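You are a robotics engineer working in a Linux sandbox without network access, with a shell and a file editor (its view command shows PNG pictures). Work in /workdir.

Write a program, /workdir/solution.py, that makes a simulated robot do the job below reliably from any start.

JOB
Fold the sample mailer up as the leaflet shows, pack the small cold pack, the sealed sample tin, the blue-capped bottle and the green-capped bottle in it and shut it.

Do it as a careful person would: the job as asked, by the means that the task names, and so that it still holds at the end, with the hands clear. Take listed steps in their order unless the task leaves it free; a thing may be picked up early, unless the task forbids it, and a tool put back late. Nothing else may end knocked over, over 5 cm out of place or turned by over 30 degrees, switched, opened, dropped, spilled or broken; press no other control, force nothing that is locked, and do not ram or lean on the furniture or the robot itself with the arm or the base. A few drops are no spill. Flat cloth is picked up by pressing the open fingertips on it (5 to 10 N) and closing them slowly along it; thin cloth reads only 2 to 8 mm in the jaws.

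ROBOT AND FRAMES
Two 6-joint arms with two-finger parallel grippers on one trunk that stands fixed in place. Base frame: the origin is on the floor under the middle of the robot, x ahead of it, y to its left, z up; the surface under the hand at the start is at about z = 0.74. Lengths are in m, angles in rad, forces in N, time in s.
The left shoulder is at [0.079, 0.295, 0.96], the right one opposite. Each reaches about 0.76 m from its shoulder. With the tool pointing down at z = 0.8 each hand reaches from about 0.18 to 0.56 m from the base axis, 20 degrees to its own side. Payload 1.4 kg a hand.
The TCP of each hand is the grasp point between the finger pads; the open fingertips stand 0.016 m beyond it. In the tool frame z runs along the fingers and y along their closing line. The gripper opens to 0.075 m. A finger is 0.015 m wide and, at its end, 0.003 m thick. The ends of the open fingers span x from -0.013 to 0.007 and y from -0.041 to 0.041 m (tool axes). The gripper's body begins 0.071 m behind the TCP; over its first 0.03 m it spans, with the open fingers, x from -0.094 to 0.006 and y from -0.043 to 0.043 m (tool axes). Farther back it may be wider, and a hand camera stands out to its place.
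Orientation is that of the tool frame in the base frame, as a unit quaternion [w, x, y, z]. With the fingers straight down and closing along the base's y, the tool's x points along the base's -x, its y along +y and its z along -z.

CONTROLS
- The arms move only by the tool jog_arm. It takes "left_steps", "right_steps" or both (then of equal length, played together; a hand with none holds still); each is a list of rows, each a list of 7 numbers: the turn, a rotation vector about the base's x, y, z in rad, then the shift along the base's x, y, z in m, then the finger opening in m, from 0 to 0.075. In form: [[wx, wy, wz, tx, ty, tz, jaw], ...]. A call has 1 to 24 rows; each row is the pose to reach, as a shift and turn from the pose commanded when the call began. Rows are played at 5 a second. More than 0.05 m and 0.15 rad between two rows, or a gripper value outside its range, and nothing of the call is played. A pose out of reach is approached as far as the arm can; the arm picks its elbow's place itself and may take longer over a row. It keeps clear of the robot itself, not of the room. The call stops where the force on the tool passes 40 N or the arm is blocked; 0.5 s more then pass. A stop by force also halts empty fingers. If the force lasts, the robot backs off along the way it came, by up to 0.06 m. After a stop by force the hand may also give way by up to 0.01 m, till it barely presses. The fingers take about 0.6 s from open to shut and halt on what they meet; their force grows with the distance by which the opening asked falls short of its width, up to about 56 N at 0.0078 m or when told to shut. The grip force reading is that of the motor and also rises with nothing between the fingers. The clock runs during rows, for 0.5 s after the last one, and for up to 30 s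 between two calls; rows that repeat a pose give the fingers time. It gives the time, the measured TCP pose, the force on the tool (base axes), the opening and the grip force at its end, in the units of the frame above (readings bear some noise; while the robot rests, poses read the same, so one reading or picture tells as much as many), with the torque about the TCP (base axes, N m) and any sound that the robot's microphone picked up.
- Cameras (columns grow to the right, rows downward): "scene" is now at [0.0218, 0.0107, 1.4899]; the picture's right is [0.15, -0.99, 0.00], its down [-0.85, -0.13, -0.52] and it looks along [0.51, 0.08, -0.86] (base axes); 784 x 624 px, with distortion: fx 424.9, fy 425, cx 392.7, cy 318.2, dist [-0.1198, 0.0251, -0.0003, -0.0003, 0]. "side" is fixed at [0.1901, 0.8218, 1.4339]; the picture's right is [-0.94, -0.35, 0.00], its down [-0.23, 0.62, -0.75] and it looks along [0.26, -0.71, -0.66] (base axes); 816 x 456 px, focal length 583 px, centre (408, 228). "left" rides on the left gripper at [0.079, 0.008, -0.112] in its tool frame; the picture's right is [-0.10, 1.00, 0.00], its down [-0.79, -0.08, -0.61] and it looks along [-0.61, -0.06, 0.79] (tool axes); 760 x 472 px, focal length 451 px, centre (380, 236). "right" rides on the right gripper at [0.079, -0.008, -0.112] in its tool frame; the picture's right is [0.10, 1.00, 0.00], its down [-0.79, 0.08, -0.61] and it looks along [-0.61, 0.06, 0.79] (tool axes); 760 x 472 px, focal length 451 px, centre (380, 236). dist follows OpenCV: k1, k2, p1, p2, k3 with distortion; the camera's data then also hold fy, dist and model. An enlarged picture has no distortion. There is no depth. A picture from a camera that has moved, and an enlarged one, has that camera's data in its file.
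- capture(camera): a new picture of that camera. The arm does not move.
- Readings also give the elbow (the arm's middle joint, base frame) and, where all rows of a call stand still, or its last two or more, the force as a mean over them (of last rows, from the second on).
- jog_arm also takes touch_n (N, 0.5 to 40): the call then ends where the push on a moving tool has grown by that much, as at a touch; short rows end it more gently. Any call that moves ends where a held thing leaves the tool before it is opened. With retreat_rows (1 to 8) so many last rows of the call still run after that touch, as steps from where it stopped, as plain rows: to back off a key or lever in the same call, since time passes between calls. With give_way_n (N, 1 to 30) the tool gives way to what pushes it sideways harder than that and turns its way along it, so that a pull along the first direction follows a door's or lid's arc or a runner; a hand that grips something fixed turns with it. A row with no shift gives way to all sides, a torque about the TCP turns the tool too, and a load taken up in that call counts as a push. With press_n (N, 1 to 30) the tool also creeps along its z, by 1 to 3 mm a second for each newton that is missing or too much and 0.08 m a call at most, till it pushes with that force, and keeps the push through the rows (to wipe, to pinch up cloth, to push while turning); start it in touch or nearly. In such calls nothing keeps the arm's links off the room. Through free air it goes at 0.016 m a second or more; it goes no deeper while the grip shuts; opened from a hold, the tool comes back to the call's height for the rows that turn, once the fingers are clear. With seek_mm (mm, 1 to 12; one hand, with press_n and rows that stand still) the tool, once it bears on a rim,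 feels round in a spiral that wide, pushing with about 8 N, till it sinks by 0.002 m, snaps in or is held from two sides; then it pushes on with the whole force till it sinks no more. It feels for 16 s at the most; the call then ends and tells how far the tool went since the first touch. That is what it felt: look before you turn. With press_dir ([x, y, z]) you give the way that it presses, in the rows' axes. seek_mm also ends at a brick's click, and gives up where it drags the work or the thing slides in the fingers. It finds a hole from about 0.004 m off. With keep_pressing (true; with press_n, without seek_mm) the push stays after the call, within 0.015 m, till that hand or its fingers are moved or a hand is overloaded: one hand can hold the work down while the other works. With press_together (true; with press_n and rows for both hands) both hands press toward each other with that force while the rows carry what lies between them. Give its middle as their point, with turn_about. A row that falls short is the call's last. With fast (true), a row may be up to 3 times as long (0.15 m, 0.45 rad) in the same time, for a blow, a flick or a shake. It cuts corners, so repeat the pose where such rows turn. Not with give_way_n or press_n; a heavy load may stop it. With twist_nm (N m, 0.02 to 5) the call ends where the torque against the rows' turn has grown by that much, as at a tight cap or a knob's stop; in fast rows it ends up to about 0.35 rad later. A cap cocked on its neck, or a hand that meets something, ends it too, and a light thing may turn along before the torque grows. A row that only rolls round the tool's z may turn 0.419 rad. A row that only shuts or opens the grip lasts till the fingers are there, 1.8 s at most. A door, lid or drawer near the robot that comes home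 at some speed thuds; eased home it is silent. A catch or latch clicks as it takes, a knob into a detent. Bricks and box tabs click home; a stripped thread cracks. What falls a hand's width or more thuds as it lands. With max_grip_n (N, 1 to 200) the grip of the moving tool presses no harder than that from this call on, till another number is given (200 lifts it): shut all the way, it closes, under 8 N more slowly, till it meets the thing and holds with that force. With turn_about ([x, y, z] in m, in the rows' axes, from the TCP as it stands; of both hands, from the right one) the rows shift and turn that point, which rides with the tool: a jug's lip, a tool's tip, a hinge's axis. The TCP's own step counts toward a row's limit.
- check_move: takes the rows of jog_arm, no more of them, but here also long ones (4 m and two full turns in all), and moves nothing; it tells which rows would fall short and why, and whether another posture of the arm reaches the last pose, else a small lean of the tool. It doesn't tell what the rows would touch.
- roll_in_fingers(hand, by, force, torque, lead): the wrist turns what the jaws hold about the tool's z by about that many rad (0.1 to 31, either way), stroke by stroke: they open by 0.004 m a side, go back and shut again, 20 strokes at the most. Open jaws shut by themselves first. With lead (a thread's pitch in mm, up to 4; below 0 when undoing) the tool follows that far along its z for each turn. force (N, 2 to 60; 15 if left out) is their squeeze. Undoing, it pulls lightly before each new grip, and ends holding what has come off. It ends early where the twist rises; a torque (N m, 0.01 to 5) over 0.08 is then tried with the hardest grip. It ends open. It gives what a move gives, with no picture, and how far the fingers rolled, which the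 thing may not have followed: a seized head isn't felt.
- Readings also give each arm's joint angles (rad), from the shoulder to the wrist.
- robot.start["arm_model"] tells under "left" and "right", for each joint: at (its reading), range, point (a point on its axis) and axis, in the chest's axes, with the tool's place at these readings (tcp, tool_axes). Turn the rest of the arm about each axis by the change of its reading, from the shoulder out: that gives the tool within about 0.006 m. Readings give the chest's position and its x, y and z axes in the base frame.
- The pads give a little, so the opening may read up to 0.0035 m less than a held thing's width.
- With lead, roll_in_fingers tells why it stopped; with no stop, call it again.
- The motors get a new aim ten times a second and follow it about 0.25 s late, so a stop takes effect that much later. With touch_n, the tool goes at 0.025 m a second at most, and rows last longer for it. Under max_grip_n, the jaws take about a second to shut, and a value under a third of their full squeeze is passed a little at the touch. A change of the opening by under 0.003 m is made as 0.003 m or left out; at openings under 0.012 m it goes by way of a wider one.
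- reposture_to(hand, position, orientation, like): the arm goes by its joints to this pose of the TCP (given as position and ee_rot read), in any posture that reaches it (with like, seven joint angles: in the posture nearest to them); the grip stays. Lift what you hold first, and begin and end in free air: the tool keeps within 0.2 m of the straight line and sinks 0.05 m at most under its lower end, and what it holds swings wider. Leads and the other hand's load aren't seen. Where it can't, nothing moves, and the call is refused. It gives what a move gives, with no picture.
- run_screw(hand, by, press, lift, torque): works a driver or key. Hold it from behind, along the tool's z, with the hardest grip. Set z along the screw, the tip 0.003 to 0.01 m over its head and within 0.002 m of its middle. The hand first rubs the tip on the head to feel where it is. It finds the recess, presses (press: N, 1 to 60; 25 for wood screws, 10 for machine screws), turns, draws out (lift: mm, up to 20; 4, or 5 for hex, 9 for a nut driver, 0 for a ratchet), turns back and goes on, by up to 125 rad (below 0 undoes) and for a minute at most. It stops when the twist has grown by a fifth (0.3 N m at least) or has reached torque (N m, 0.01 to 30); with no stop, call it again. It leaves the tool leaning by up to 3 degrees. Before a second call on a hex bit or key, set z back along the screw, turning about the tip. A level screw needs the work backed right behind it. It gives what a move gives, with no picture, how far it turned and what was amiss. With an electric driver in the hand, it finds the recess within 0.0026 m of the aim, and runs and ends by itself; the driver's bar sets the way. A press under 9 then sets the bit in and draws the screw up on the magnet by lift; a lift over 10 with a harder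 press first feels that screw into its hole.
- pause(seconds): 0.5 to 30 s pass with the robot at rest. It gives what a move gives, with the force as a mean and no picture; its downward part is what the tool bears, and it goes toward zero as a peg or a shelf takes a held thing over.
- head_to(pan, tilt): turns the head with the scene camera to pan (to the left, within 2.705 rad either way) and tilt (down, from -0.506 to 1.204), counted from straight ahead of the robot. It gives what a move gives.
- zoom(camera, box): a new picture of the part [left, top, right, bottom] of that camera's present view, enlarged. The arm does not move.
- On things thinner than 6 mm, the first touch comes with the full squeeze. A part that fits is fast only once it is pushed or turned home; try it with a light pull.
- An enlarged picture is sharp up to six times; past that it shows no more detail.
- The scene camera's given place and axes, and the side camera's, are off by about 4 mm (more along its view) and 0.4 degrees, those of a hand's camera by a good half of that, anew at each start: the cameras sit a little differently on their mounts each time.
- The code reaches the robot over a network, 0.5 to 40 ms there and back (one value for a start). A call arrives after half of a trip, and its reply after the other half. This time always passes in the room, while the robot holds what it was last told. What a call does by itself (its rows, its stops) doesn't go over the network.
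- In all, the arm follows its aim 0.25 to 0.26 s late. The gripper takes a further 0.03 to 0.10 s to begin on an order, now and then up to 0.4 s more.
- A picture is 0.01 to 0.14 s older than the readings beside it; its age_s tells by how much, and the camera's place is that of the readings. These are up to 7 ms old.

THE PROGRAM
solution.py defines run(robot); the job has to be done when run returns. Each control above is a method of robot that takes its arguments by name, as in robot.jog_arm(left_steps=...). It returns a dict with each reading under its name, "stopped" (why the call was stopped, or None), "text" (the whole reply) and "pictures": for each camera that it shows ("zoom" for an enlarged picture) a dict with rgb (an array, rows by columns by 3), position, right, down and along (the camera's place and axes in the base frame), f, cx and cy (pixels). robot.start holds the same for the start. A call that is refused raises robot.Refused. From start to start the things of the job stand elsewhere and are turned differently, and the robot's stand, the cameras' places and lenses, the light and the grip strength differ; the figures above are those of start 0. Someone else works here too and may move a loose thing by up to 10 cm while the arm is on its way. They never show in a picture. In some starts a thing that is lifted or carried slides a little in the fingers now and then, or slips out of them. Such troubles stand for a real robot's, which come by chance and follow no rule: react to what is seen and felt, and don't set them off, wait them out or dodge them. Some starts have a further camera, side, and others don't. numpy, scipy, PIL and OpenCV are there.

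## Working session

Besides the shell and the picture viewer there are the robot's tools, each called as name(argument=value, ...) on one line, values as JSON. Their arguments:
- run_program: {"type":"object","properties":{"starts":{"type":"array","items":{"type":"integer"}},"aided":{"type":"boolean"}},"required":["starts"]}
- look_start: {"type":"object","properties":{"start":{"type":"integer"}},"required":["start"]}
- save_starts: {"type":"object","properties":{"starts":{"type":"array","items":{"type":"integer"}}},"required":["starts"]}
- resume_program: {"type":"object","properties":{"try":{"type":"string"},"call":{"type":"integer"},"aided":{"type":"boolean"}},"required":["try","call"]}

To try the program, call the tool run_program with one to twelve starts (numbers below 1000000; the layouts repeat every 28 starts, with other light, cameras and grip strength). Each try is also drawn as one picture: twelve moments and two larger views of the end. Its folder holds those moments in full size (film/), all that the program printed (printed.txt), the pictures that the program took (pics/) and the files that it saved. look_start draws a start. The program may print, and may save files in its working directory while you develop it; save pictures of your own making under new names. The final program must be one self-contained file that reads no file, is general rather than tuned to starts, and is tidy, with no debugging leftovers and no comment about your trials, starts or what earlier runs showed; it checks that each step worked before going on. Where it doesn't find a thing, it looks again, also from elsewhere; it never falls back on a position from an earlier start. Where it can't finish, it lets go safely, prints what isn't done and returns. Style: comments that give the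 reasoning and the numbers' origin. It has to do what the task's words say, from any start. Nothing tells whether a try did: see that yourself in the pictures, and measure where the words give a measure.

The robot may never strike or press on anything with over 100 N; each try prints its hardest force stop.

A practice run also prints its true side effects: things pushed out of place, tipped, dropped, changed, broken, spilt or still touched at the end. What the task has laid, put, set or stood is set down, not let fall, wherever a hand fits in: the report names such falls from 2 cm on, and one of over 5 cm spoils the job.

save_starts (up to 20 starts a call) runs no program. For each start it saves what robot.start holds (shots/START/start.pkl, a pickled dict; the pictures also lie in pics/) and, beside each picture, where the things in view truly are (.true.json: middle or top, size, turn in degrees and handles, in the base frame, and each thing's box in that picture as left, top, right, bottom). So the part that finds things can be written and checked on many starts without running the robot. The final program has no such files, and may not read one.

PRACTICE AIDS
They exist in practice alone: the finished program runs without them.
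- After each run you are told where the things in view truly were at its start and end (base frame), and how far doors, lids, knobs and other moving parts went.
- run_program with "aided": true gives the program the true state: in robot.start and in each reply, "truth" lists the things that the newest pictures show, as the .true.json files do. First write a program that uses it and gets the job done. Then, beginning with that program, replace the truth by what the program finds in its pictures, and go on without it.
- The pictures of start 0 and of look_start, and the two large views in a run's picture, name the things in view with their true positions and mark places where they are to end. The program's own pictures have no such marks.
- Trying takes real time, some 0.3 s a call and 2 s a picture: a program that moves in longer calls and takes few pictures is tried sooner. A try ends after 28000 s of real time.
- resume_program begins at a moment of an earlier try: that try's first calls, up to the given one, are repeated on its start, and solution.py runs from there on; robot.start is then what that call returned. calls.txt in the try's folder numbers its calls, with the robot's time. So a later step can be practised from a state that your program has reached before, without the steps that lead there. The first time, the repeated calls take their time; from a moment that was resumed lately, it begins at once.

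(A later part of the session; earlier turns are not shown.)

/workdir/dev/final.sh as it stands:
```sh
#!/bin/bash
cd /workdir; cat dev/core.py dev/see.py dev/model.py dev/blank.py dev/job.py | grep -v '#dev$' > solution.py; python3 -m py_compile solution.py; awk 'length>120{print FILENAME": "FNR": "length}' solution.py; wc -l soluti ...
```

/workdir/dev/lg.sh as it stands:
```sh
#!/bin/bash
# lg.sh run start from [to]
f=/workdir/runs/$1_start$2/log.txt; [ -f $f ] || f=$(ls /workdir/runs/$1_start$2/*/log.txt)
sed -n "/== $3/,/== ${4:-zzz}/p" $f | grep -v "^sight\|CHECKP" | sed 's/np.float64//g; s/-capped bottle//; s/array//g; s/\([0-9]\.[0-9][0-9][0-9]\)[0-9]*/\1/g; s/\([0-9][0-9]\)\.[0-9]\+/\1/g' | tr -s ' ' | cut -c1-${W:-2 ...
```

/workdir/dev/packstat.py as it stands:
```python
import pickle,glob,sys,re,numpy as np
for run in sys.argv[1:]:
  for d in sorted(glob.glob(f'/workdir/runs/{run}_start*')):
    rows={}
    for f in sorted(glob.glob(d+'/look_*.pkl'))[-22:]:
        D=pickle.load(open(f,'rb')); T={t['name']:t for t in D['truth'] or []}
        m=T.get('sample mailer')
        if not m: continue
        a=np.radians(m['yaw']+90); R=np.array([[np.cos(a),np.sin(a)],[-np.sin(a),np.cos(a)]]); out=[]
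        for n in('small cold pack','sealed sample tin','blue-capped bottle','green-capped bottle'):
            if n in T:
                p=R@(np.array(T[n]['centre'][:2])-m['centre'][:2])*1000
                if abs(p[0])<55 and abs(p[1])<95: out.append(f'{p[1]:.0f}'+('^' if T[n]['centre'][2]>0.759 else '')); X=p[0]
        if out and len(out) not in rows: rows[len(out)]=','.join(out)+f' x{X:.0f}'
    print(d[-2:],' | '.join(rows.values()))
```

```bash
cd /workdir; python3 dev/sumlog.py 079; python3 dev/packstat.py 079; grep -h "lowered" runs/079_start*/log.txt | sed 's/\([0-9]\)\.[0-9]*/\1/g; s/lowered//' | tr -d ' \n' | sed 's/\]0/] /g' | head -c 0; grep -c lowered runs/079_start*/log.txt; W=170 dev/lg.sh 079 94 back_wall rf_ear;  W=170 dev/lg.sh 078 94 back_wall square_up
```

```text
start94 DONE | front_wall 1 q0.75; square_up 1 q0.69; rb_ear 3 q0.74; side_walls 4 slip; shut 2 slip
start117 DONE | shut 2 slip
start118 DONE | shut 2 slip
start120 DONE | turn_blank 7; side_walls 4 slip slip; shut 2 slip
17 -24 x7 | -29,29 x4 | -24,28,-69 x4 | -29,22,-69,68 x12
18 -24 x3 | -30,29 x-3 | -20,30,-65 x3 | -21,29,-65,68 x-3
20 -22 x11 | -28,30 x6 | -21,29,-65 x2 | -25,25,-65,69 x13
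94 -25 x4 | -30,30 x2 | -20,30,-65 x0 | -28,22,-66,67 x10
runs/079_start117/log.txt:4
runs/079_start118/log.txt:4
runs/079_start120/log.txt:4
runs/079_start94/log.txt:4
== back_wall
 wall 136 53 0
 wall 144 52 0
 wall 146 52 5.7
 wall 149 51 10
 wall 151 51 13
 wall 152 51 15
LOOK t329 [ 0.371 -0.004] 94 q0.94 err [ 3 -9] 0.5 FW=10/nan F=19/18 BW=90/nan lid=-18/-19 | 
== front_wall
 wall 140 46 0
 wall 146 46 0
 wall 149 46 3.5
 wall 152 46 5.9
 wall 153 46 7.3
 wall 154 45 8.1
LOOK t390 [ 0.374 -0.001] 94 q0.75 err [ 5 -8] 0.2 FW=88/nan F=19/18 BW=88/nan lid=-18/-19 | 
== square_up
LOOK t410 [0.43 0.003] -0.1 q0.69 err [ 3 -7] -0.1 F=18/nan BW=87/nan lid=-18/nan | LFE=-17 RFE=-17
== rb_ear
LOOK t410 [0.43 0.002] -0.1 q0.74 err [ 3 -8] -0.1 F=17/nan BW=87/nan lid=-18/nan RBE=-34/nan | LFE=-17 RFE=-17
LOOK t418 [0.429 0.002] 0.0 q0.80 err [ 3 -8] 0.0 F=17/nan BW=85/87 lid=-16/-19 | LBE=-35 LFE=-17 RFE=-17
 ear1 [ 24 -101 21] [ 23 -103 20 ]
LOOK t472 [0.429 0.001] 0.1 q0.82 err [ 3 -9] 0.1 F=20/nan BW=80/80 lid=-20/-19 RBE=86/nan | LBE=-35 LFE=-17 RFE=-17
== rf_ear
== back_wall
 wall 137 54 0
 wall 144 53 0
 wall 146 53 5.7
 wall 149 52 10
 wall 150 53 13
 wall 153 53 16
LOOK t301 [ 0.374 -0.012] 94 q0.82 err [ 6 -9] 0.2 FW=8/nan F=34/12 BW=96/nan lid=-34/-21 | 
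== front_wall
 wall 139 55 0
 wall 146 54 0
 wall 149 54 4.4
 wall 151 54 7.2
 wall 153 54 8.9
 wall 154 54 9.9
LOOK t365 [ 0.372 -0.01 ] 94 q0.94 err [ 4 -8] 0.1 FW=95/nan F=14/12 BW=89/nan lid=-21/-21 | 
== square_up
```

```bash
cd /workdir; dev/final.sh; python3 dev/names.py | grep -v "unused local"; grep -n -i "#dev\|print(\|truth\|trial\|start [0-9]\|open(\|pickle\|todo\|debug" solution.py; cp solution.py dev/old/final_0445.py; md5sum solution.py
```

```text
1958 solution.py
unused globals {'run', 'rim'}
never read set()
never set set()
1956:            print(f'Stopped, because {reason}. Not done: ' + '; '.join(name for name, _ in steps[k:]) + '.')
1958:    print('The mailer is folded, packed and shut.')
2bb9ca209dd7864634d9af9a3987af82  solution.py
```

run_program(starts=[14,15,16,17,18,19,20,21,22,23])

```text
start 14: the program ran to its end; ended at 1240 s after 668 calls; force stops 1, the hardest at 40 N; side effects: none; picture: runs/080_start14/film.png
truly, at the start (base frame, m): sample mailer middle [0.439, -0.015, 0.741], turned -75.0 degrees; small cold pack middle [0.535, -0.364, 0.749], turned 71.0 degrees; sample mailer inside top [0.443, -0.014, 0.743], turned -75.0 degrees; sealed sample tin middle [0.311, -0.276, 0.751], turned -124.0 degrees; blue-capped bottle middle [0.64, 0.221, 0.753], turned 99.0 degrees; green-capped bottle middle [0.689, 0.292, 0.753], turned 5.0 degrees; sample mailer right front ear middle [0.389, -0.156, 0.741], turned to -0.0 degrees (shut 90.0, open 0.0); sample mailer right outer wall middle [0.474, -0.146, 0.741], turned to -0.0 degrees (shut 90.0, open 0.0); sample mailer right wall top middle [0.483, -0.181, 0.741], turned to 0.0 degrees (shut 90.0, open 0.0); sample mailer front wall middle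 [0.356, -0.037, 0.741], turned to 0.0 degrees (shut 90.0, open 0.0); sample mailer right inner wall middle [0.493, -0.215, 0.741], turned to 0.0 degrees (shut 90.0, open 0.0); sample mailer right back ear middle [0.553, -0.112, 0.741], turned to 0.0 degrees (shut 90.0, open 0.0); sample mailer back wall middle [0.523, 0.008, 0.741], turned to -0.0 degrees (shut 90.0, open 0.0); sample mailer left front ear middle [0.325, 0.083, 0.741], turned to -0.0 degrees (shut 90.0, open 0.0); sample mailer right lid wing middle [0.635, -0.083, 0.741], turned to 0.0 degrees (shut 90.0, open 0.0); sample mailer left outer wall middle [0.404, 0.117, 0.741], turned to -0.0 degrees (shut 90.0, open 0.0)
truly, at the end (base frame, m): sample mailer middle [0.427, 0.006, 0.741], turned -88.0 degrees; small cold pack middle [0.436, -0.022, 0.752], turned 3.0 degrees; sample mailer inside top [0.431, 0.006, 0.743], turned -88.0 degrees; sealed sample tin middle [0.44, 0.03, 0.754], turned -128.0 degrees; blue-capped bottle middle [0.435, -0.063, 0.756], turned -179.0 degrees; green-capped bottle middle [0.432, 0.076, 0.756], turned 1.0 degrees; sample mailer left wall top middle [0.424, 0.107, 0.806], turned to 91.0 degrees (shut 90.0, open 0.0); sample mailer right wall top middle [0.43, -0.094, 0.807], turned to 89.9 degrees (shut 90.0, open 0.0); sample mailer left front ear middle [0.394, 0.106, 0.773], turned to 89.5 degrees (shut 90.0, open 0.0); sample mailer left outer wall middle [0.424, 0.11, 0.774], turned to 89.6 degrees (shut 90.0, open 0.0); sample mailer right front ear middle [0.399, -0.095, 0.773], turned to 89.5 degrees (shut 90.0, open 0.0); sample mailer right outer wall middle [0.43, -0.097, 0.774], turned to 89.6 degrees (shut 90.0, open 0.0); sample mailer left inner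 wall middle [0.424, 0.103, 0.774], turned to 88.4 degrees (shut 90.0, open 0.0); sample mailer left lid wing middle [0.426, 0.099, 0.78], turned to 89.1 degrees (shut 90.0, open 0.0)
truly, parts that move: sample mailer right front ear turns from 90 (shut) to 0 (open) degrees: -0 at the start, -75.5 to 144.6 on the way, 89.5 at the end; sample mailer right outer wall turns from 90 (shut) to 0 (open) degrees: -0 at the start, -0 to 90.4 on the way, 89.6 at the end; sample mailer right wall top turns from 90 (shut) to 0 (open) degrees: 0 at the start, 0 to 99.4 on the way, 89.9 at the end; sample mailer front wall turns from 90 (shut) to 0 (open) degrees: 0 at the start, 0 to 160.3 on the way, 89.3 at the end; sample mailer right inner wall turns from 90 (shut) to 0 (open) degrees: 0 at the start, -0.1 to 108.9 on the way, 89.5 at the end; sample mailer right back ear turns from 90 (shut) to 0 (open) degrees: 0 at the start, -60.2 to 146.4 on the way, 89.5 at the end; sample mailer back wall turns from 90 (shut) to 0 (open) degrees: -0 at the start, -0.1 to 155.5 on the way, 91 at the end; sample mailer left front ear turns from 90 (shut) to 0 (open) degrees: -0 at the start, -75.5 to 145.4 on the way, 89.5 at the end
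The mailer is folded, packed and shut.

start 15: the program ran to its end; ended at 1305 s after 711 calls; force stops 0; side effects: none; picture: runs/080_start15/film.png
truly, at the start (base frame, m): sample mailer middle [0.437, 0.049, 0.741], turned -109.0 degrees; small cold pack middle [0.55, -0.334, 0.749], turned 143.0 degrees; sample mailer inside top [0.441, 0.047, 0.743], turned -109.0 degrees; sealed sample tin middle [0.392, -0.266, 0.751], turned -170.0 degrees; blue-capped bottle middle [0.364, 0.338, 0.753], turned 157.0 degrees; green-capped bottle middle [0.552, 0.348, 0.753], turned 91.0 degrees; sample mailer right wall top middle [0.381, -0.114, 0.741], turned to 0.0 degrees (shut 90.0, open 0.0); sample mailer right inner wall middle [0.37, -0.147, 0.741], turned to 0.0 degrees (shut 90.0, open 0.0); sample mailer right front ear middle [0.316, -0.041, 0.741], turned to -0.0 degrees (shut 90.0, open 0.0); sample mailer right outer wall middle [0.393, -0.08, 0.741], turned to -0.0 degrees (shut 90.0, open 0.0); sample mailer front wall middle [0.355, 0.077, 0.741], turned to 0.0 degrees (shut 90.0, open 0.0); sample mailer right back ear middle [0.477, -0.096, 0.741], turned to 0.0 degrees (shut 90.0, open 0.0); sample mailer left front ear middle [0.396, 0.193, 0.741], turned to -0.0 degrees (shut 90.0, open 0.0); sample mailer left outer wall middle [0.481, 0.177, 0.741], turned to -0.0 degrees (shut 90.0, open 0.0); sample mailer back wall middle [0.519, 0.021, 0.741], turned to -0.0 degrees (shut 90.0, open 0.0); sample mailer right lid wing middle [0.561, -0.117, 0.741], turned to 0.0 degrees (shut 90.0, open 0.0)
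truly, at the end (base frame, m): sample mailer middle [0.432, 0.0, 0.741], turned -89.0 degrees; small cold pack middle [0.435, -0.022, 0.752], turned -174.0 degrees; sample mailer inside top [0.436, 0.0, 0.743], turned -89.0 degrees; sealed sample tin middle [0.415, 0.026, 0.754], turned -171.0 degrees; blue-capped bottle middle [0.44, -0.068, 0.756], turned -180.0 degrees; green-capped bottle middle [0.439, 0.07, 0.756], turned 1.0 degrees; sample mailer right wall top middle [0.434, -0.1, 0.807], turned to 90.1 degrees (shut 90.0, open 0.0); sample mailer left wall top middle [0.43, 0.101, 0.806], turned to 90.5 degrees (shut 90.0, open 0.0); sample mailer right front ear middle [0.404, -0.1, 0.773], turned to 89.5 degrees (shut 90.0, open 0.0); sample mailer left front ear middle [0.4, 0.1, 0.773], turned to 89.5 degrees (shut 90.0, open 0.0); sample mailer right outer wall middle [0.434, -0.103, 0.774], turned to 89.6 degrees (shut 90.0, open 0.0); sample mailer left outer wall middle [0.43, 0.104, 0.774], turned to 89.6 degrees (shut 90.0, open 0.0); sample mailer right inner wall middle [0.434, -0.096, 0.775], turned to 89.3 degrees (shut 90.0, open 0.0)
truly, parts that move: sample mailer right wall top turns from 90 (shut) to 0 (open) degrees: 0 at the start, 0 to 99.4 on the way, 90.1 at the end; sample mailer right inner wall turns from 90 (shut) to 0 (open) degrees: 0 at the start, -0.1 to 109.1 on the way, 89.3 at the end; sample mailer right front ear turns from 90 (shut) to 0 (open) degrees: -0 at the start, -72 to 148.6 on the way, 89.5 at the end; sample mailer right outer wall turns from 90 (shut) to 0 (open) degrees: -0 at the start, -0 to 90.4 on the way, 89.6 at the end; sample mailer front wall turns from 90 (shut) to 0 (open) degrees: 0 at the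 start, 0 to 159.2 on the way, 89.4 at the end; sample mailer right back ear turns from 90 (shut) to 0 (open) degrees: 0 at the start, -46.2 to 144.4 on the way, 89.5 at the end; sample mailer left front ear turns from 90 (shut) to 0 (open) degrees: -0 at the start, -72 to 146 on the way, 89.5 at the end; sample mailer left outer wall turns from 90 (shut) to 0 (open) degrees: -0 at the start, -0.5 to 90.4 on the way, 89.6 at the end
The mailer is folded, packed and shut.

start 16: the program ran to its end; ended at 1227 s after 660 calls; force stops 0; side effects: none; picture: runs/080_start16/film.png
truly, at the start (base frame, m): sample mailer middle [0.448, -0.006, 0.741], turned -112.0 degrees; small cold pack middle [0.667, -0.375, 0.749], turned 35.0 degrees; sample mailer inside top [0.451, -0.007, 0.743], turned -112.0 degrees; sealed sample tin middle [0.642, -0.284, 0.751], turned -94.0 degrees; blue-capped bottle middle [0.532, 0.327, 0.753], turned -35.0 degrees; green-capped bottle middle [0.392, 0.312, 0.753], turned -126.0 degrees; sample mailer left front ear middle [0.415, 0.141, 0.741], turned to -0.0 degrees (shut 90.0, open 0.0); sample mailer left outer wall middle [0.499, 0.12, 0.741], turned to -0.0 degrees (shut 90.0, open 0.0); sample mailer front wall middle [0.368, 0.027, 0.741], turned to 0.0 degrees (shut 90.0, open 0.0); sample mailer left wall top middle [0.512, 0.153, 0.741], turned to 0.0 degrees (shut 90.0, open 0.0); sample mailer left inner wall middle [0.526, 0.186, 0.741], turned to 0.0 degrees (shut 90.0, open 0.0); sample mailer left back ear middle [0.573, 0.077, 0.741], turned to 0.0 degrees (shut 90.0, open 0.0); sample mailer right front ear middle [0.322, -0.089, 0.741], turned to -0.0 degrees (shut 90.0, open 0.0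); sample mailer back wall middle [0.528, -0.038, 0.741], turned to -0.0 degrees (shut 90.0, open 0.0); sample mailer right outer wall middle [0.396, -0.132, 0.741], turned to -0.0 degrees (shut 90.0, open 0.0); sample mailer left lid wing middle [0.65, 0.037, 0.741], turned to 0.0 degrees (shut 90.0, open 0.0)
truly, at the end (base frame, m): sample mailer middle [0.447, 0.001, 0.741], turned -88.0 degrees; small cold pack middle [0.448, -0.024, 0.752], turned 1.0 degrees; sample mailer inside top [0.451, 0.001, 0.743], turned -88.0 degrees; sealed sample tin middle [0.454, 0.028, 0.754], turned -96.0 degrees; blue-capped bottle middle [0.454, -0.064, 0.756], turned 2.0 degrees; green-capped bottle middle [0.457, 0.073, 0.756], turned -178.0 degrees; sample mailer left wall top middle [0.443, 0.101, 0.807], turned to 89.4 degrees (shut 90.0, open 0.0); sample mailer right wall top middle [0.45, -0.099, 0.807], turned to 90.2 degrees (shut 90.0, open 0.0); sample mailer right front ear middle [0.42, -0.1, 0.773], turned to 89.5 degrees (shut 90.0, open 0.0); sample mailer left front ear middle [0.413, 0.1, 0.773], turned to 89.5 degrees (shut 90.0, open 0.0); sample mailer left outer wall middle [0.443, 0.104, 0.774], turned to 89.6 degrees (shut 90.0, open 0.0); sample mailer right outer wall middle [0.45, -0.103, 0.774], turned to 89.6 degrees (shut 90.0, open 0.0)
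truly, parts that move: sample mailer left front ear turns from 90 (shut) to 0 (open) degrees: -0 at the start, -74.1 to 143 on the way, 89.5 at the end; sample mailer left outer wall turns from 90 (shut) to 0 (open) degrees: -0 at the start, -0.5 to 90.4 on the way, 89.6 at the end; sample mailer front wall turns from 90 (shut) to 0 (open) degrees: 0 at the start, 0 to 159.8 on the way, 89.4 at the end; sample mailer left wall top turns from 90 (shut) to 0 (open) degrees: 0 at the start, -0.1 to 98.2 on the way, 89.4 at the end; sample mailer left inner wall turns from 90 (shut) to 0 (open) degrees: 0 at the start, -0.1 to 110.9 on the way, 89.9 at the end; sample mailer left back ear turns from 90 (shut) to 0 (open) degrees: 0 at the start, -55 to 146.6 on the way, 89.5 at the end; sample mailer right front ear turns from 90 (shut) to 0 (open) degrees: -0 at the start, -74.1 to 148.3 on the way, 89.5 at the end; sample mailer back wall turns from 90 (shut) to 0 (open) degrees: -0 at the start, -0.1 to 154 on the way, 91 at the end
The mailer is folded, packed and shut.

start 17: the program ran to its end; ended at 1185 s after 645 calls; force stops 0; side effects: none; picture: runs/080_start17/film.png
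truly, at the start (base frame, m): sample mailer middle [0.46, 0.09, 0.741], turned -13.0 degrees; small cold pack middle [0.402, -0.228, 0.749], turned -70.0 degrees; sample mailer inside top [0.461, 0.094, 0.743], turned -13.0 degrees; sealed sample tin middle [0.41, -0.117, 0.751], turned 4.0 degrees; blue-capped bottle middle [0.369, 0.455, 0.753], turned 134.0 degrees; green-capped bottle middle [0.366, 0.369, 0.753], turned 30.0 degrees; sample mailer left lid wing middle [0.385, 0.283, 0.741], turned to 0.0 degrees (shut 90.0, open 0.0); sample mailer left back ear middle [0.358, 0.2, 0.741], turned to 0.0 degrees (shut 90.0, open 0.0); sample mailer left front ear middle [0.321, 0.034, 0.741], turned to -0.0 degrees (shut 90.0, open 0.0); sample mailer lid middle [0.498, 0.257, 0.741], turned to -0.0 degrees (shut 90.0, open 0.0); sample mailer back wall middle [0.479, 0.174, 0.741], turned to -0.0 degrees (shut 90.0, open 0.0); sample mailer left outer wall middle [0.328, 0.12, 0.741], turned to -0.0 degrees (shut 90.0, open 0.0); sample mailer left wall top middle [0.293, 0.128, 0.741], turned to -0.0 degrees (shut 90.0, open 0.0); sample mailer left inner wall middle [0.258, 0.136, 0.741], turned to 0.0 degrees (shut 90.0, open 0.0); sample mailer tuck flap middle [0.516, 0.336, 0.741], turned to -0.0 degrees (shut 90.0, open 0.0); sample mailer front wall middle [0.441, 0.006, 0.741], turned to 0.0 degrees (shut 90.0, open 0.0)
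truly, at the end (base frame, m): sample mailer middle [0.437, -0.003, 0.741], turned -90.0 degrees; small cold pack middle [0.446, -0.03, 0.752], turned 0.0 degrees; sample mailer inside top [0.441, -0.003, 0.743], turned -90.0 degrees; sealed sample tin middle [0.447, 0.022, 0.754], turned -24.0 degrees; blue-capped bottle middle [0.447, -0.069, 0.756], turned 178.0 degrees; green-capped bottle middle [0.446, 0.065, 0.756], turned 0.0 degrees; sample mailer right wall top middle [0.438, -0.103, 0.807], turned to 89.9 degrees (shut 90.0, open 0.0); sample mailer right front ear middle [0.407, -0.103, 0.773], turned to 89.5 degrees (shut 90.0, open 0.0); sample mailer right outer wall middle [0.438, -0.107, 0.774], turned to 89.6 degrees (shut 90.0, open 0.0); sample mailer right inner wall middle [0.438, -0.099, 0.775], turned to 89.5 degrees (shut 90.0, open 0.0); sample mailer left wall top middle [0.437, 0.097, 0.807], turned to 89.6 degrees (shut 90.0, open 0.0); sample mailer right lid wing middle [0.439, -0.095, 0.78], turned to 90.2 degrees (shut 90.0, open 0.0)
truly, parts that move: sample mailer left lid wing turns from 90 (shut) to 0 (open) degrees: 0 at the start, 0 to 152.7 on the way, 89.1 at the end; sample mailer left back ear turns from 90 (shut) to 0 (open) degrees: 0 at the start, -69.2 to 143.8 on the way, 89.5 at the end; sample mailer left front ear turns from 90 (shut) to 0 (open) degrees: -0 at the start, -76.2 to 144.9 on the way, 89.5 at the end; sample mailer lid turns from 90 (shut) to 0 (open) degrees: -0 at the start, -42.2 to 91.5 on the way, 91.5 at the end; sample mailer back wall turns from 90 (shut) to 0 (open) degrees: -0 at the start, -0.1 to 158.3 on the way, 91 at the end; sample mailer left outer wall turns from 90 (shut) to 0 (open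) degrees: -0 at the start, -0 to 90.4 on the way, 89.6 at the end; sample mailer left wall top turns from 90 (shut) to 0 (open) degrees: -0 at the start, -0.1 to 99.2 on the way, 89.6 at the end; sample mailer left inner wall turns from 90 (shut) to 0 (open) degrees: 0 at the start, 0 to 106.2 on the way, 89.7 at the end
The mailer is folded, packed and shut.

start 18: the program ran to its end; ended at 1173 s after 636 calls; force stops 0; side effects: none; picture: runs/080_start18/film.png
truly, at the start (base frame, m): sample mailer middle [0.309, 0.067, 0.741], turned -106.0 degrees; small cold pack middle [0.626, -0.233, 0.749], turned -179.0 degrees; sample mailer inside top [0.313, 0.066, 0.743], turned -106.0 degrees; sealed sample tin middle [0.47, -0.227, 0.751], turned 24.0 degrees; blue-capped bottle middle [0.514, 0.249, 0.753], turned 149.0 degrees; green-capped bottle middle [0.365, 0.4, 0.753], turned 114.0 degrees; sample mailer left outer wall middle [0.347, 0.198, 0.741], turned to -0.0 degrees (shut 90.0, open 0.0); sample mailer right back ear middle [0.356, -0.076, 0.741], turned to 0.0 degrees (shut 90.0, open 0.0); sample mailer left wall top middle [0.357, 0.232, 0.741], turned to 0.0 degrees (shut 90.0, open 0.0); sample mailer right outer wall middle [0.271, -0.064, 0.741], turned to -0.0 degrees (shut 90.0, open 0.0); sample mailer right wall top middle [0.261, -0.098, 0.741], turned to 0.0 degrees (shut 90.0, open 0.0); sample mailer left inner wall middle [0.367, 0.266, 0.741], turned to 0.0 degrees (shut 90.0, open 0.0); sample mailer left front ear middle [0.262, 0.209, 0.741], turned to -0.0 degrees (shut 90.0, open 0.0); sample mailer left back ear middle [0.425, 0.162, 0.741], turned to 0.0 degrees (shut 90.0, open 0.0); sample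 mailer right inner wall middle [0.252, -0.132, 0.741], turned to 0.0 degrees (shut 90.0, open 0.0); sample mailer right lid wing middle [0.442, -0.092, 0.741], turned to 0.0 degrees (shut 90.0, open 0.0)
truly, at the end (base frame, m): sample mailer middle [0.428, -0.003, 0.741], turned -90.0 degrees; small cold pack middle [0.436, -0.027, 0.752], turned 179.0 degrees; sample mailer inside top [0.432, -0.003, 0.743], turned -90.0 degrees; blue-capped bottle middle [0.437, -0.068, 0.756], turned 178.0 degrees; green-capped bottle middle [0.438, 0.066, 0.756], turned -179.0 degrees; sample mailer right wall top middle [0.427, -0.103, 0.807], turned to 90.3 degrees (shut 90.0, open 0.0); sample mailer right front ear middle [0.397, -0.103, 0.773], turned to 89.5 degrees (shut 90.0, open 0.0); sample mailer left wall top middle [0.428, 0.098, 0.807], turned to 90.2 degrees (shut 90.0, open 0.0); sample mailer right outer wall middle [0.427, -0.106, 0.774], turned to 89.6 degrees (shut 90.0, open 0.0); sample mailer left front ear middle [0.398, 0.098, 0.773], turned to 89.5 degrees (shut 90.0, open 0.0); sample mailer right inner wall middle [0.427, -0.099, 0.775], turned to 89.1 degrees (shut 90.0, open 0.0); sample mailer right lid wing middle [0.429, -0.095, 0.78], turned to 89.4 degrees (shut 90.0, open 0.0); sample mailer left outer wall middle [0.428, 0.101, 0.774], turned to 89.6 degrees (shut 90.0, open 0.0)
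truly, parts that move: sample mailer left outer wall turns from 90 (shut) to 0 (open) degrees: -0 at the start, -0 to 90.4 on the way, 89.6 at the end; sample mailer right back ear turns from 90 (shut) to 0 (open) degrees: 0 at the start, -72.5 to 148.9 on the way, 89.5 at the end; sample mailer left wall top turns from 90 (shut) to 0 (open) degrees: 0 at the start, -0.2 to 99.4 on the way, 90.2 at the end; sample mailer right outer wall turns from 90 (shut) to 0 (open) degrees: -0 at the start, -0 to 90.4 on the way, 89.6 at the end; sample mailer right wall top turns from 90 (shut) to 0 (open) degrees: 0 at the start, 0 to 99.5 on the way, 90.3 at the end; sample mailer left inner wall turns from 90 (shut) to 0 (open) degrees: 0 at the start, -0.1 to 108.8 on the way, 89.2 at the end; sample mailer left front ear turns from 90 (shut) to 0 (open) degrees: -0 at the start, -74.7 to 142.8 on the way, 89.5 at the end; sample mailer left back ear turns from 90 (shut) to 0 (open) degrees: 0 at the start, -72.5 to 147.3 on the way, 89.5 at the end
The mailer is folded, packed and shut.

start 19: the program ran to its end; ended at 1242 s after 671 calls; force stops 0; side effects: none; picture: runs/080_start19/film.png
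truly, at the start (base frame, m): sample mailer middle [0.395, 0.035, 0.741], turned -74.0 degrees; small cold pack middle [0.493, -0.297, 0.749], turned -12.0 degrees; sample mailer inside top [0.399, 0.036, 0.743], turned -74.0 degrees; sealed sample tin middle [0.375, -0.266, 0.751], turned 4.0 degrees; blue-capped bottle middle [0.288, 0.288, 0.753], turned -134.0 degrees; green-capped bottle middle [0.484, 0.424, 0.753], turned 104.0 degrees; sample mailer left front ear middle [0.278, 0.13, 0.741], turned to -0.0 degrees (shut 90.0, open 0.0); sample mailer left wall top middle [0.347, 0.2, 0.741], turned to 0.0 degrees (shut 90.0, open 0.0); sample mailer left inner wall middle [0.337, 0.233, 0.741], turned to 0.0 degrees (shut 90.0, open 0.0); sample mailer left outer wall middle [0.357, 0.165, 0.741], turned to -0.0 degrees (shut 90.0, open 0.0); sample mailer right front ear middle [0.348, -0.108, 0.741], turned to -0.0 degrees (shut 90.0, open 0.0); sample mailer front wall middle [0.312, 0.01, 0.741], turned to 0.0 degrees (shut 90.0, open 0.0); sample mailer left back ear middle [0.442, 0.177, 0.741], turned to 0.0 degrees (shut 90.0, open 0.0); sample mailer right outer wall middle [0.433, -0.096, 0.741], turned to -0.0 degrees (shut 90.0, open 0.0); sample mailer right wall top middle [0.443, -0.13, 0.741], turned to 0.0 degrees (shut 90.0, open 0.0); sample mailer right inner wall middle [0.453, -0.164, 0.741], turned to 0.0 degrees (shut 90.0, open 0.0)
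truly, at the end (base frame, m): sample mailer middle [0.438, -0.001, 0.741], turned -89.0 degrees; small cold pack middle [0.444, -0.025, 0.752], turned 0.0 degrees; sample mailer inside top [0.442, -0.001, 0.743], turned -89.0 degrees; sealed sample tin middle [0.448, 0.025, 0.754], turned -4.0 degrees; blue-capped bottle middle [0.446, -0.068, 0.756], turned 180.0 degrees; green-capped bottle middle [0.444, 0.069, 0.756], turned -1.0 degrees; sample mailer right wall top middle [0.439, -0.102, 0.806], turned to 90.5 degrees (shut 90.0, open 0.0); sample mailer left wall top middle [0.436, 0.099, 0.806], turned to 90.5 degrees (shut 90.0, open 0.0); sample mailer right front ear middle [0.409, -0.102, 0.773], turned to 89.5 degrees (shut 90.0, open 0.0); sample mailer left front ear middle [0.405, 0.098, 0.773], turned to 89.5 degrees (shut 90.0, open 0.0); sample mailer right outer wall middle [0.439, -0.105, 0.774], turned to 89.6 degrees (shut 90.0, open 0.0); sample mailer left outer wall middle [0.436, 0.102, 0.774], turned to 89.6 degrees (shut 90.0, open 0.0); sample mailer right inner wall middle [0.439, -0.098, 0.774], turned to 88.9 degrees (shut 90.0, open 0.0)
truly, parts that move: sample mailer left front ear turns from 90 (shut) to 0 (open) degrees: -0 at the start, -75.5 to 143.3 on the way, 89.5 at the end; sample mailer left wall top turns from 90 (shut) to 0 (open) degrees: 0 at the start, -0.1 to 99.7 on the way, 90.5 at the end; sample mailer left inner wall turns from 90 (shut) to 0 (open) degrees: 0 at the start, 0 to 107.7 on the way, 88.9 at the end; sample mailer left outer wall turns from 90 (shut) to 0 (open) degrees: -0 at the start, -0 to 90.4 on the way, 89.6 at the end; sample mailer right front ear turns from 90 (shut) to 0 (open) degrees: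 -0 at the start, -75.5 to 145.5 on the way, 89.5 at the end; sample mailer front wall turns from 90 (shut) to 0 (open) degrees: 0 at the start, 0 to 160.3 on the way, 89.4 at the end; sample mailer left back ear turns from 90 (shut) to 0 (open) degrees: 0 at the start, -74.5 to 148.6 on the way, 89.5 at the end; sample mailer right outer wall turns from 90 (shut) to 0 (open) degrees: -0 at the start, -0 to 90.4 on the way, 89.6 at the end
The mailer is folded, packed and shut.

start 20: the program ran to its end; ended at 1216 s after 662 calls; force stops 0; side effects: none; picture: runs/080_start20/film.png
truly, at the start (base frame, m): sample mailer middle [0.455, 0.021, 0.741], turned -63.0 degrees; small cold pack middle [0.65, -0.297, 0.749], turned 163.0 degrees; sample mailer inside top [0.458, 0.023, 0.743], turned -63.0 degrees; sealed sample tin middle [0.474, -0.266, 0.751], turned 67.0 degrees; blue-capped bottle middle [0.438, 0.311, 0.753], turned -48.0 degrees; green-capped bottle middle [0.645, 0.295, 0.753], turned 48.0 degrees; sample mailer left front ear middle [0.322, 0.092, 0.741], turned to -0.0 degrees (shut 90.0, open 0.0); sample mailer left wall top middle [0.376, 0.174, 0.741], turned to 0.0 degrees (shut 90.0, open 0.0); sample mailer left outer wall middle [0.392, 0.142, 0.741], turned to -0.0 degrees (shut 90.0, open 0.0); sample mailer left inner wall middle [0.36, 0.205, 0.741], turned to 0.0 degrees (shut 90.0, open 0.0); sample mailer front wall middle [0.378, -0.018, 0.741], turned to 0.0 degrees (shut 90.0, open 0.0); sample mailer left back ear middle [0.474, 0.17, 0.741], turned to 0.0 degrees (shut 90.0, open 0.0); sample mailer back wall middle [0.532, 0.061, 0.741], turned to -0.0 degrees (shut 90.0, open 0.0); sample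 mailer left lid wing middle [0.554, 0.203, 0.741], turned to 0.0 degrees (shut 90.0, open 0.0); sample mailer right front ear middle [0.436, -0.128, 0.741], turned to -0.0 degrees (shut 90.0, open 0.0); sample mailer lid middle [0.607, 0.1, 0.741], turned to -0.0 degrees (shut 90.0, open 0.0)
truly, at the end (base frame, m): sample mailer middle [0.435, -0.005, 0.741], turned -90.0 degrees; small cold pack middle [0.443, -0.033, 0.752], turned -179.0 degrees; sample mailer inside top [0.439, -0.005, 0.743], turned -90.0 degrees; sealed sample tin middle [0.445, 0.018, 0.754], turned 61.0 degrees; blue-capped bottle middle [0.438, -0.072, 0.756], turned 0.0 degrees; green-capped bottle middle [0.448, 0.063, 0.756], turned 0.0 degrees; sample mailer right wall top middle [0.435, -0.105, 0.807], turned to 90.0 degrees (shut 90.0, open 0.0); sample mailer left wall top middle [0.434, 0.095, 0.807], turned to 89.4 degrees (shut 90.0, open 0.0); sample mailer right front ear middle [0.405, -0.106, 0.773], turned to 89.5 degrees (shut 90.0, open 0.0); sample mailer left front ear middle [0.404, 0.095, 0.773], turned to 89.5 degrees (shut 90.0, open 0.0); sample mailer right outer wall middle [0.435, -0.109, 0.774], turned to 89.6 degrees (shut 90.0, open 0.0); sample mailer left outer wall middle [0.434, 0.098, 0.774], turned to 89.6 degrees (shut 90.0, open 0.0); sample mailer right inner wall middle [0.435, -0.102, 0.775], turned to 89.4 degrees (shut 90.0, open 0.0)
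truly, parts that move: sample mailer left front ear turns from 90 (shut) to 0 (open) degrees: -0 at the start, -74.2 to 144.6 on the way, 89.5 at the end; sample mailer left wall top turns from 90 (shut) to 0 (open) degrees: 0 at the start, 0 to 99.3 on the way, 89.4 at the end; sample mailer left outer wall turns from 90 (shut) to 0 (open) degrees: -0 at the start, -0.5 to 90.4 on the way, 89.6 at the end; sample mailer left inner wall turns from 90 (shut) to 0 (open) degrees: 0 at the start, 0 to 112.4 on the way, 89.9 at the end; sample mailer front wall turns from 90 (shut) to 0 (open) degrees: 0 at the start, 0 to 159.9 on the way, 89.4 at the end; sample mailer left back ear turns from 90 (shut) to 0 (open) degrees: 0 at the start, -72.6 to 147.2 on the way, 89.5 at the end; sample mailer back wall turns from 90 (shut) to 0 (open) degrees: -0 at the start, -0.1 to 159.4 on the way, 91 at the end; sample mailer left lid wing turns from 90 (shut) to 0 (open) degrees: 0 at the start, 0 to 154.4 on the way, 89.1 at the end
The mailer is folded, packed and shut.

start 21: the program ran to its end; ended at 1181 s after 629 calls; force stops 0; side effects: none; picture: runs/080_start21/film.png
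truly, at the start (base frame, m): sample mailer middle [0.395, -0.074, 0.741], turned -94.0 degrees; small cold pack middle [0.509, -0.423, 0.749], turned -117.0 degrees; sample mailer inside top [0.399, -0.074, 0.743], turned -94.0 degrees; sealed sample tin middle [0.357, -0.401, 0.751], turned -38.0 degrees; blue-capped bottle middle [0.371, 0.256, 0.753], turned 127.0 degrees; green-capped bottle middle [0.465, 0.243, 0.753], turned -45.0 degrees; sample mailer right outer wall middle [0.385, -0.209, 0.741], turned to -0.0 degrees (shut 90.0, open 0.0); sample mailer right front ear middle [0.301, -0.191, 0.741], turned to -0.0 degrees (shut 90.0, open 0.0); sample mailer right wall top middle [0.382, -0.245, 0.741], turned to 0.0 degrees (shut 90.0, open 0.0); sample mailer right inner wall middle [0.38, -0.28, 0.741], turned to 0.0 degrees (shut 90.0, open 0.0); sample mailer left front ear middle [0.32, 0.056, 0.741], turned to -0.0 degrees (shut 90.0, open 0.0); sample mailer right back ear middle [0.471, -0.204, 0.741], turned to 0.0 degrees (shut 90.0, open 0.0); sample mailer front wall middle [0.309, -0.067, 0.741], turned to 0.0 degrees (shut 90.0, open 0.0); sample mailer left wall top middle [0.408, 0.098, 0.741], turned to 0.0 degrees (shut 90.0, open 0.0); sample mailer left outer wall middle [0.406, 0.062, 0.741], turned to -0.0 degrees (shut 90.0, open 0.0); sample mailer left inner wall middle [0.411, 0.133, 0.741], turned to 0.0 degrees (shut 90.0, open 0.0)
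truly, at the end (base frame, m): sample mailer middle [0.438, -0.007, 0.741], turned -90.0 degrees; small cold pack middle [0.444, -0.035, 0.752], turned -179.0 degrees; sample mailer inside top [0.442, -0.007, 0.743], turned -90.0 degrees; sealed sample tin middle [0.444, 0.015, 0.754], turned -23.0 degrees; blue-capped bottle middle [0.446, -0.076, 0.756], turned 178.0 degrees; green-capped bottle middle [0.44, 0.062, 0.756], turned 0.0 degrees; sample mailer right wall top middle [0.438, -0.107, 0.806], turned to 90.4 degrees (shut 90.0, open 0.0); sample mailer left wall top middle [0.438, 0.093, 0.806], turned to 90.5 degrees (shut 90.0, open 0.0); sample mailer right front ear middle [0.407, -0.107, 0.773], turned to 89.5 degrees (shut 90.0, open 0.0); sample mailer right outer wall middle [0.438, -0.111, 0.774], turned to 89.6 degrees (shut 90.0, open 0.0); sample mailer left front ear middle [0.408, 0.093, 0.773], turned to 89.5 degrees (shut 90.0, open 0.0); sample mailer left outer wall middle [0.438, 0.097, 0.774], turned to 89.6 degrees (shut 90.0, open 0.0); sample mailer right inner wall middle [0.438, -0.103, 0.775], turned to 88.9 degrees (shut 90.0, open 0.0)
truly, parts that move: sample mailer right outer wall turns from 90 (shut) to 0 (open) degrees: -0 at the start, -0 to 90.4 on the way, 89.6 at the end; sample mailer right front ear turns from 90 (shut) to 0 (open) degrees: -0 at the start, -74.7 to 146.7 on the way, 89.5 at the end; sample mailer right wall top turns from 90 (shut) to 0 (open) degrees: 0 at the start, 0 to 99.5 on the way, 90.4 at the end; sample mailer right inner wall turns from 90 (shut) to 0 (open) degrees: 0 at the start, -0.1 to 108.1 on the way, 88.9 at the end; sample mailer left front ear turns from 90 (shut) to 0 (open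) degrees: -0 at the start, -74.7 to 145.1 on the way, 89.5 at the end; sample mailer right back ear turns from 90 (shut) to 0 (open) degrees: 0 at the start, -74.1 to 146.5 on the way, 89.5 at the end; sample mailer front wall turns from 90 (shut) to 0 (open) degrees: 0 at the start, 0 to 160 on the way, 89.4 at the end; sample mailer left wall top turns from 90 (shut) to 0 (open) degrees: 0 at the start, 0 to 99.4 on the way, 90.5 at the end
The mailer is folded, packed and shut.

start 22: the program ran to its end; ended at 1200 s after 633 calls; force stops 0; side effects: none; picture: runs/080_start22/film.png
truly, at the start (base frame, m): sample mailer middle [0.437, -0.089, 0.741], turned -103.0 degrees; small cold pack middle [0.603, -0.332, 0.749], turned -40.0 degrees; sample mailer inside top [0.441, -0.089, 0.743], turned -103.0 degrees; sealed sample tin middle [0.656, -0.474, 0.751], turned 82.0 degrees; blue-capped bottle middle [0.355, 0.22, 0.753], turned 56.0 degrees; green-capped bottle middle [0.629, 0.157, 0.753], turned 167.0 degrees; sample mailer right front ear middle [0.326, -0.19, 0.741], turned to -0.0 degrees (shut 90.0, open 0.0); sample mailer right wall top middle [0.398, -0.256, 0.741], turned to 0.0 degrees (shut 90.0, open 0.0); sample mailer right inner wall middle [0.39, -0.29, 0.741], turned to 0.0 degrees (shut 90.0, open 0.0); sample mailer right outer wall middle [0.406, -0.221, 0.741], turned to -0.0 degrees (shut 90.0, open 0.0); sample mailer front wall middle [0.353, -0.069, 0.741], turned to 0.0 degrees (shut 90.0, open 0.0); sample mailer right back ear middle [0.492, -0.228, 0.741], turned to 0.0 degrees (shut 90.0, open 0.0); sample mailer left front ear middle [0.383, 0.051, 0.741], turned to -0.0 degrees (shut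 90.0, open 0.0); sample mailer back wall middle [0.522, -0.108, 0.741], turned to -0.0 degrees (shut 90.0, open 0.0); sample mailer left outer wall middle [0.468, 0.044, 0.741], turned to -0.0 degrees (shut 90.0, open 0.0); sample mailer left wall top middle [0.476, 0.079, 0.741], turned to 0.0 degrees (shut 90.0, open 0.0)
truly, at the end (base frame, m): sample mailer middle [0.415, -0.01, 0.741], turned -87.0 degrees; small cold pack middle [0.425, -0.034, 0.752], turned 2.0 degrees; sample mailer inside top [0.419, -0.01, 0.743], turned -87.0 degrees; sealed sample tin middle [0.425, 0.016, 0.754], turned 99.0 degrees; blue-capped bottle middle [0.423, -0.073, 0.756], turned 2.0 degrees; green-capped bottle middle [0.422, 0.058, 0.756], turned -177.0 degrees; sample mailer right wall top middle [0.421, -0.11, 0.807], turned to 90.1 degrees (shut 90.0, open 0.0); sample mailer right front ear middle [0.39, -0.111, 0.773], turned to 89.5 degrees (shut 90.0, open 0.0); sample mailer left wall top middle [0.41, 0.09, 0.807], turned to 89.8 degrees (shut 90.0, open 0.0); sample mailer right outer wall middle [0.421, -0.113, 0.774], turned to 89.6 degrees (shut 90.0, open 0.0); sample mailer left front ear middle [0.38, 0.089, 0.773], turned to 89.5 degrees (shut 90.0, open 0.0); sample mailer left outer wall middle [0.41, 0.094, 0.774], turned to 89.6 degrees (shut 90.0, open 0.0); sample mailer right inner wall middle [0.421, -0.106, 0.775], turned to 89.3 degrees (shut 90.0, open 0.0); sample mailer right lid wing middle [0.422, -0.101, 0.78], turned to 90.3 degrees (shut 90.0, open 0.0)
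truly, parts that move: sample mailer right front ear turns from 90 (shut) to 0 (open) degrees: -0 at the start, -75.1 to 147.8 on the way, 89.5 at the end; sample mailer right wall top turns from 90 (shut) to 0 (open) degrees: 0 at the start, 0 to 99 on the way, 90.1 at the end; sample mailer right inner wall turns from 90 (shut) to 0 (open) degrees: 0 at the start, -0.1 to 111.4 on the way, 89.3 at the end; sample mailer right outer wall turns from 90 (shut) to 0 (open) degrees: -0 at the start, -0.1 to 90.4 on the way, 89.6 at the end; sample mailer front wall turns from 90 (shut) to 0 (open) degrees: 0 at the start, 0 to 160.1 on the way, 89.4 at the end; sample mailer right back ear turns from 90 (shut) to 0 (open) degrees: 0 at the start, -74.1 to 146.1 on the way, 89.5 at the end; sample mailer left front ear turns from 90 (shut) to 0 (open) degrees: -0 at the start, -75.1 to 149 on the way, 89.5 at the end; sample mailer back wall turns from 90 (shut) to 0 (open) degrees: -0 at the start, -0.1 to 159.8 on the way, 91 at the end
The mailer is folded, packed and shut.

start 23: the program ran to its end; ended at 1389 s after 749 calls; force stops 3, the hardest at 40 N; side effects: none; picture: runs/080_start23/film.png
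truly, at the start (base frame, m): sample mailer middle [0.336, -0.022, 0.741], turned -140.0 degrees; small cold pack middle [0.505, -0.315, 0.749], turned 17.0 degrees; sample mailer inside top [0.339, -0.025, 0.743], turned -140.0 degrees; sealed sample tin middle [0.279, -0.296, 0.751], turned -109.0 degrees; blue-capped bottle middle [0.259, 0.283, 0.753], turned -39.0 degrees; green-capped bottle middle [0.421, 0.367, 0.753], turned 65.0 degrees; sample mailer left front ear middle [0.377, 0.123, 0.741], turned to -0.0 degrees (shut 90.0, open 0.0); sample mailer front wall middle [0.281, 0.044, 0.741], turned to 0.0 degrees (shut 90.0, open 0.0); sample mailer right outer wall middle [0.232, -0.109, 0.741], turned to -0.0 degrees (shut 90.0, open 0.0); sample mailer right wall top middle [0.205, -0.132, 0.741], turned to -0.0 degrees (shut 90.0, open 0.0); sample mailer left outer wall middle [0.441, 0.066, 0.741], turned to -0.0 degrees (shut 90.0, open 0.0); sample mailer right back ear middle [0.296, -0.166, 0.741], turned to 0.0 degrees (shut 90.0, open 0.0); sample mailer right front ear middle [0.187, -0.036, 0.741], turned to -0.0 degrees (shut 90.0, open 0.0); sample mailer right inner wall middle [0.178, -0.155, 0.741], turned to -0.0 degrees (shut 90.0, open 0.0); sample mailer left wall top middle [0.468, 0.089, 0.741], turned to 0.0 degrees (shut 90.0, open 0.0); sample mailer back wall middle [0.392, -0.088, 0.741], turned to -0.0 degrees (shut 90.0, open 0.0)
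truly, at the end (base frame, m): sample mailer middle [0.43, -0.008, 0.741], turned -88.0 degrees; small cold pack middle [0.439, -0.035, 0.752], turned 2.0 degrees; sample mailer inside top [0.434, -0.008, 0.743], turned -88.0 degrees; sealed sample tin middle [0.434, 0.016, 0.754], turned -114.0 degrees; blue-capped bottle middle [0.442, -0.074, 0.756], turned 3.0 degrees; green-capped bottle middle [0.433, 0.06, 0.756], turned 2.0 degrees; sample mailer right wall top middle [0.435, -0.108, 0.807], turned to 89.9 degrees (shut 90.0, open 0.0); sample mailer right front ear middle [0.404, -0.109, 0.773], turned to 89.5 degrees (shut 90.0, open 0.0); sample mailer right outer wall middle [0.435, -0.111, 0.774], turned to 89.6 degrees (shut 90.0, open 0.0); sample mailer left wall top middle [0.426, 0.092, 0.807], turned to 90.3 degrees (shut 90.0, open 0.0); sample mailer right inner wall middle [0.434, -0.104, 0.775], turned to 89.4 degrees (shut 90.0, open 0.0); sample mailer right lid wing middle [0.436, -0.1, 0.78], turned to 89.1 degrees (shut 90.0, open 0.0); sample mailer left front ear middle [0.396, 0.091, 0.773], turned to 89.5 degrees (shut 90.0, open 0.0)
truly, parts that move: sample mailer left front ear turns from 90 (shut) to 0 (open) degrees: -0 at the start, -75.1 to 146 on the way, 89.5 at the end; sample mailer front wall turns from 90 (shut) to 0 (open) degrees: 0 at the start, -1.2 to 160.2 on the way, 89.3 at the end; sample mailer right outer wall turns from 90 (shut) to 0 (open) degrees: -0 at the start, -0 to 90.4 on the way, 89.6 at the end; sample mailer right wall top turns from 90 (shut) to 0 (open) degrees: -0 at the start, -0 to 99.5 on the way, 89.9 at the end; sample mailer left outer wall turns from 90 (shut) to 0 (open) degrees: -0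 at the start, -0 to 90.4 on the way, 89.6 at the end; sample mailer right back ear turns from 90 (shut) to 0 (open) degrees: 0 at the start, -75.5 to 144.6 on the way, 89.5 at the end; sample mailer right front ear turns from 90 (shut) to 0 (open) degrees: -0 at the start, -75.1 to 148.5 on the way, 89.5 at the end; sample mailer right inner wall turns from 90 (shut) to 0 (open) degrees: -0 at the start, -0 to 107.6 on the way, 89.4 at the end
The mailer is folded, packed and shut.
```

```bash
cd /workdir; md5sum solution.py; ls runs | grep '^080'; ls runs/080_start15 runs/080_start15/film; ls runs/080_start15/pics | tail -12; cat dev/mont.py
```

```text
2bb9ca209dd7864634d9af9a3987af82  solution.py
080_start14
080_start15
080_start16
080_start17
080_start18
080_start19
080_start20
080_start21
080_start22
080_start23
runs/080_start15:
calls.txt
film
film.png
pics
printed.txt
solution.py

runs/080_start15/film:
00_0s.png
01_33s.png
02_75s.png
03_131s.png
04_187s.png
05_273s.png
06_402s.png
07_595s.png
08_785s.png
09_978s.png
10_1144s.png
11_1305s.png
712_zoom.json
712_zoom.png
732_zoom.json
732_zoom.png
735_zoom.json
735_zoom.png
736_zoom.json
736_zoom.png
767_zoom.json
767_zoom.png
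768_zoom.json
768_zoom.png
import sys
from PIL import Image, ImageDraw
# usage: mont.py cols width files...
cols=int(sys.argv[1]); w=int(sys.argv[2]); fs=sys.argv[3:]
ims=[Image.open(f).convert('RGB') for f in fs]
ims=[i.resize((w,int(i.size[1]*w/i.size[0])),Image.LANCZOS) for i in ims]
rows=[ims[k:k+cols] for k in range(0,len(ims),cols)]
H=sum(max(i.size[1] for i in r) for r in rows)
W=Image.new('RGB',(cols*w,H)); y=0; k=0
for r in rows:
    for c,i in enumerate(r):
        W.paste(i,(c*w,y)); ImageDraw.Draw(W).text((c*w+3,y+3),fs[k].split('/')[-1][:-4],fill=(255,255,0)); k+=1
    y+=max(i.size[1] for i in r)
W.save('/tmp/m.png')
```

```bash
cd /workdir; fs=""; for s in 14 15 16 17 18 19 20 21 22 23; do f=$(ls runs/080_start$s/pics/*.png | sort -t/ -k4 -n | tail -1); fs="$fs $f"; done; echo $fs; python3 dev/mont.py 4 420 $fs; cp /tmp/m.png /tmp/m_end.png; fs=""; for s in 14 15 16 17 18 19 20 21 22 23; do f=$(ls runs/080_start$s/film/11_*.png); fs="$fs $f"; done; python3 dev/mont.py 4 450 $fs; cp /tmp/m.png /tmp/m_film.png
```

```text
runs/080_start14/pics/724_zoom.png runs/080_start15/pics/768_zoom.png runs/080_start16/pics/715_zoom.png runs/080_start17/pics/701_zoom.png runs/080_start18/pics/689_zoom.png runs/080_start19/pics/728_zoom.png runs/080_start20/pics/718_zoom.png runs/080_start21/pics/686_zoom.png runs/080_start22/pics/688_zoom.png runs/080_start23/pics/809_zoom.png
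```

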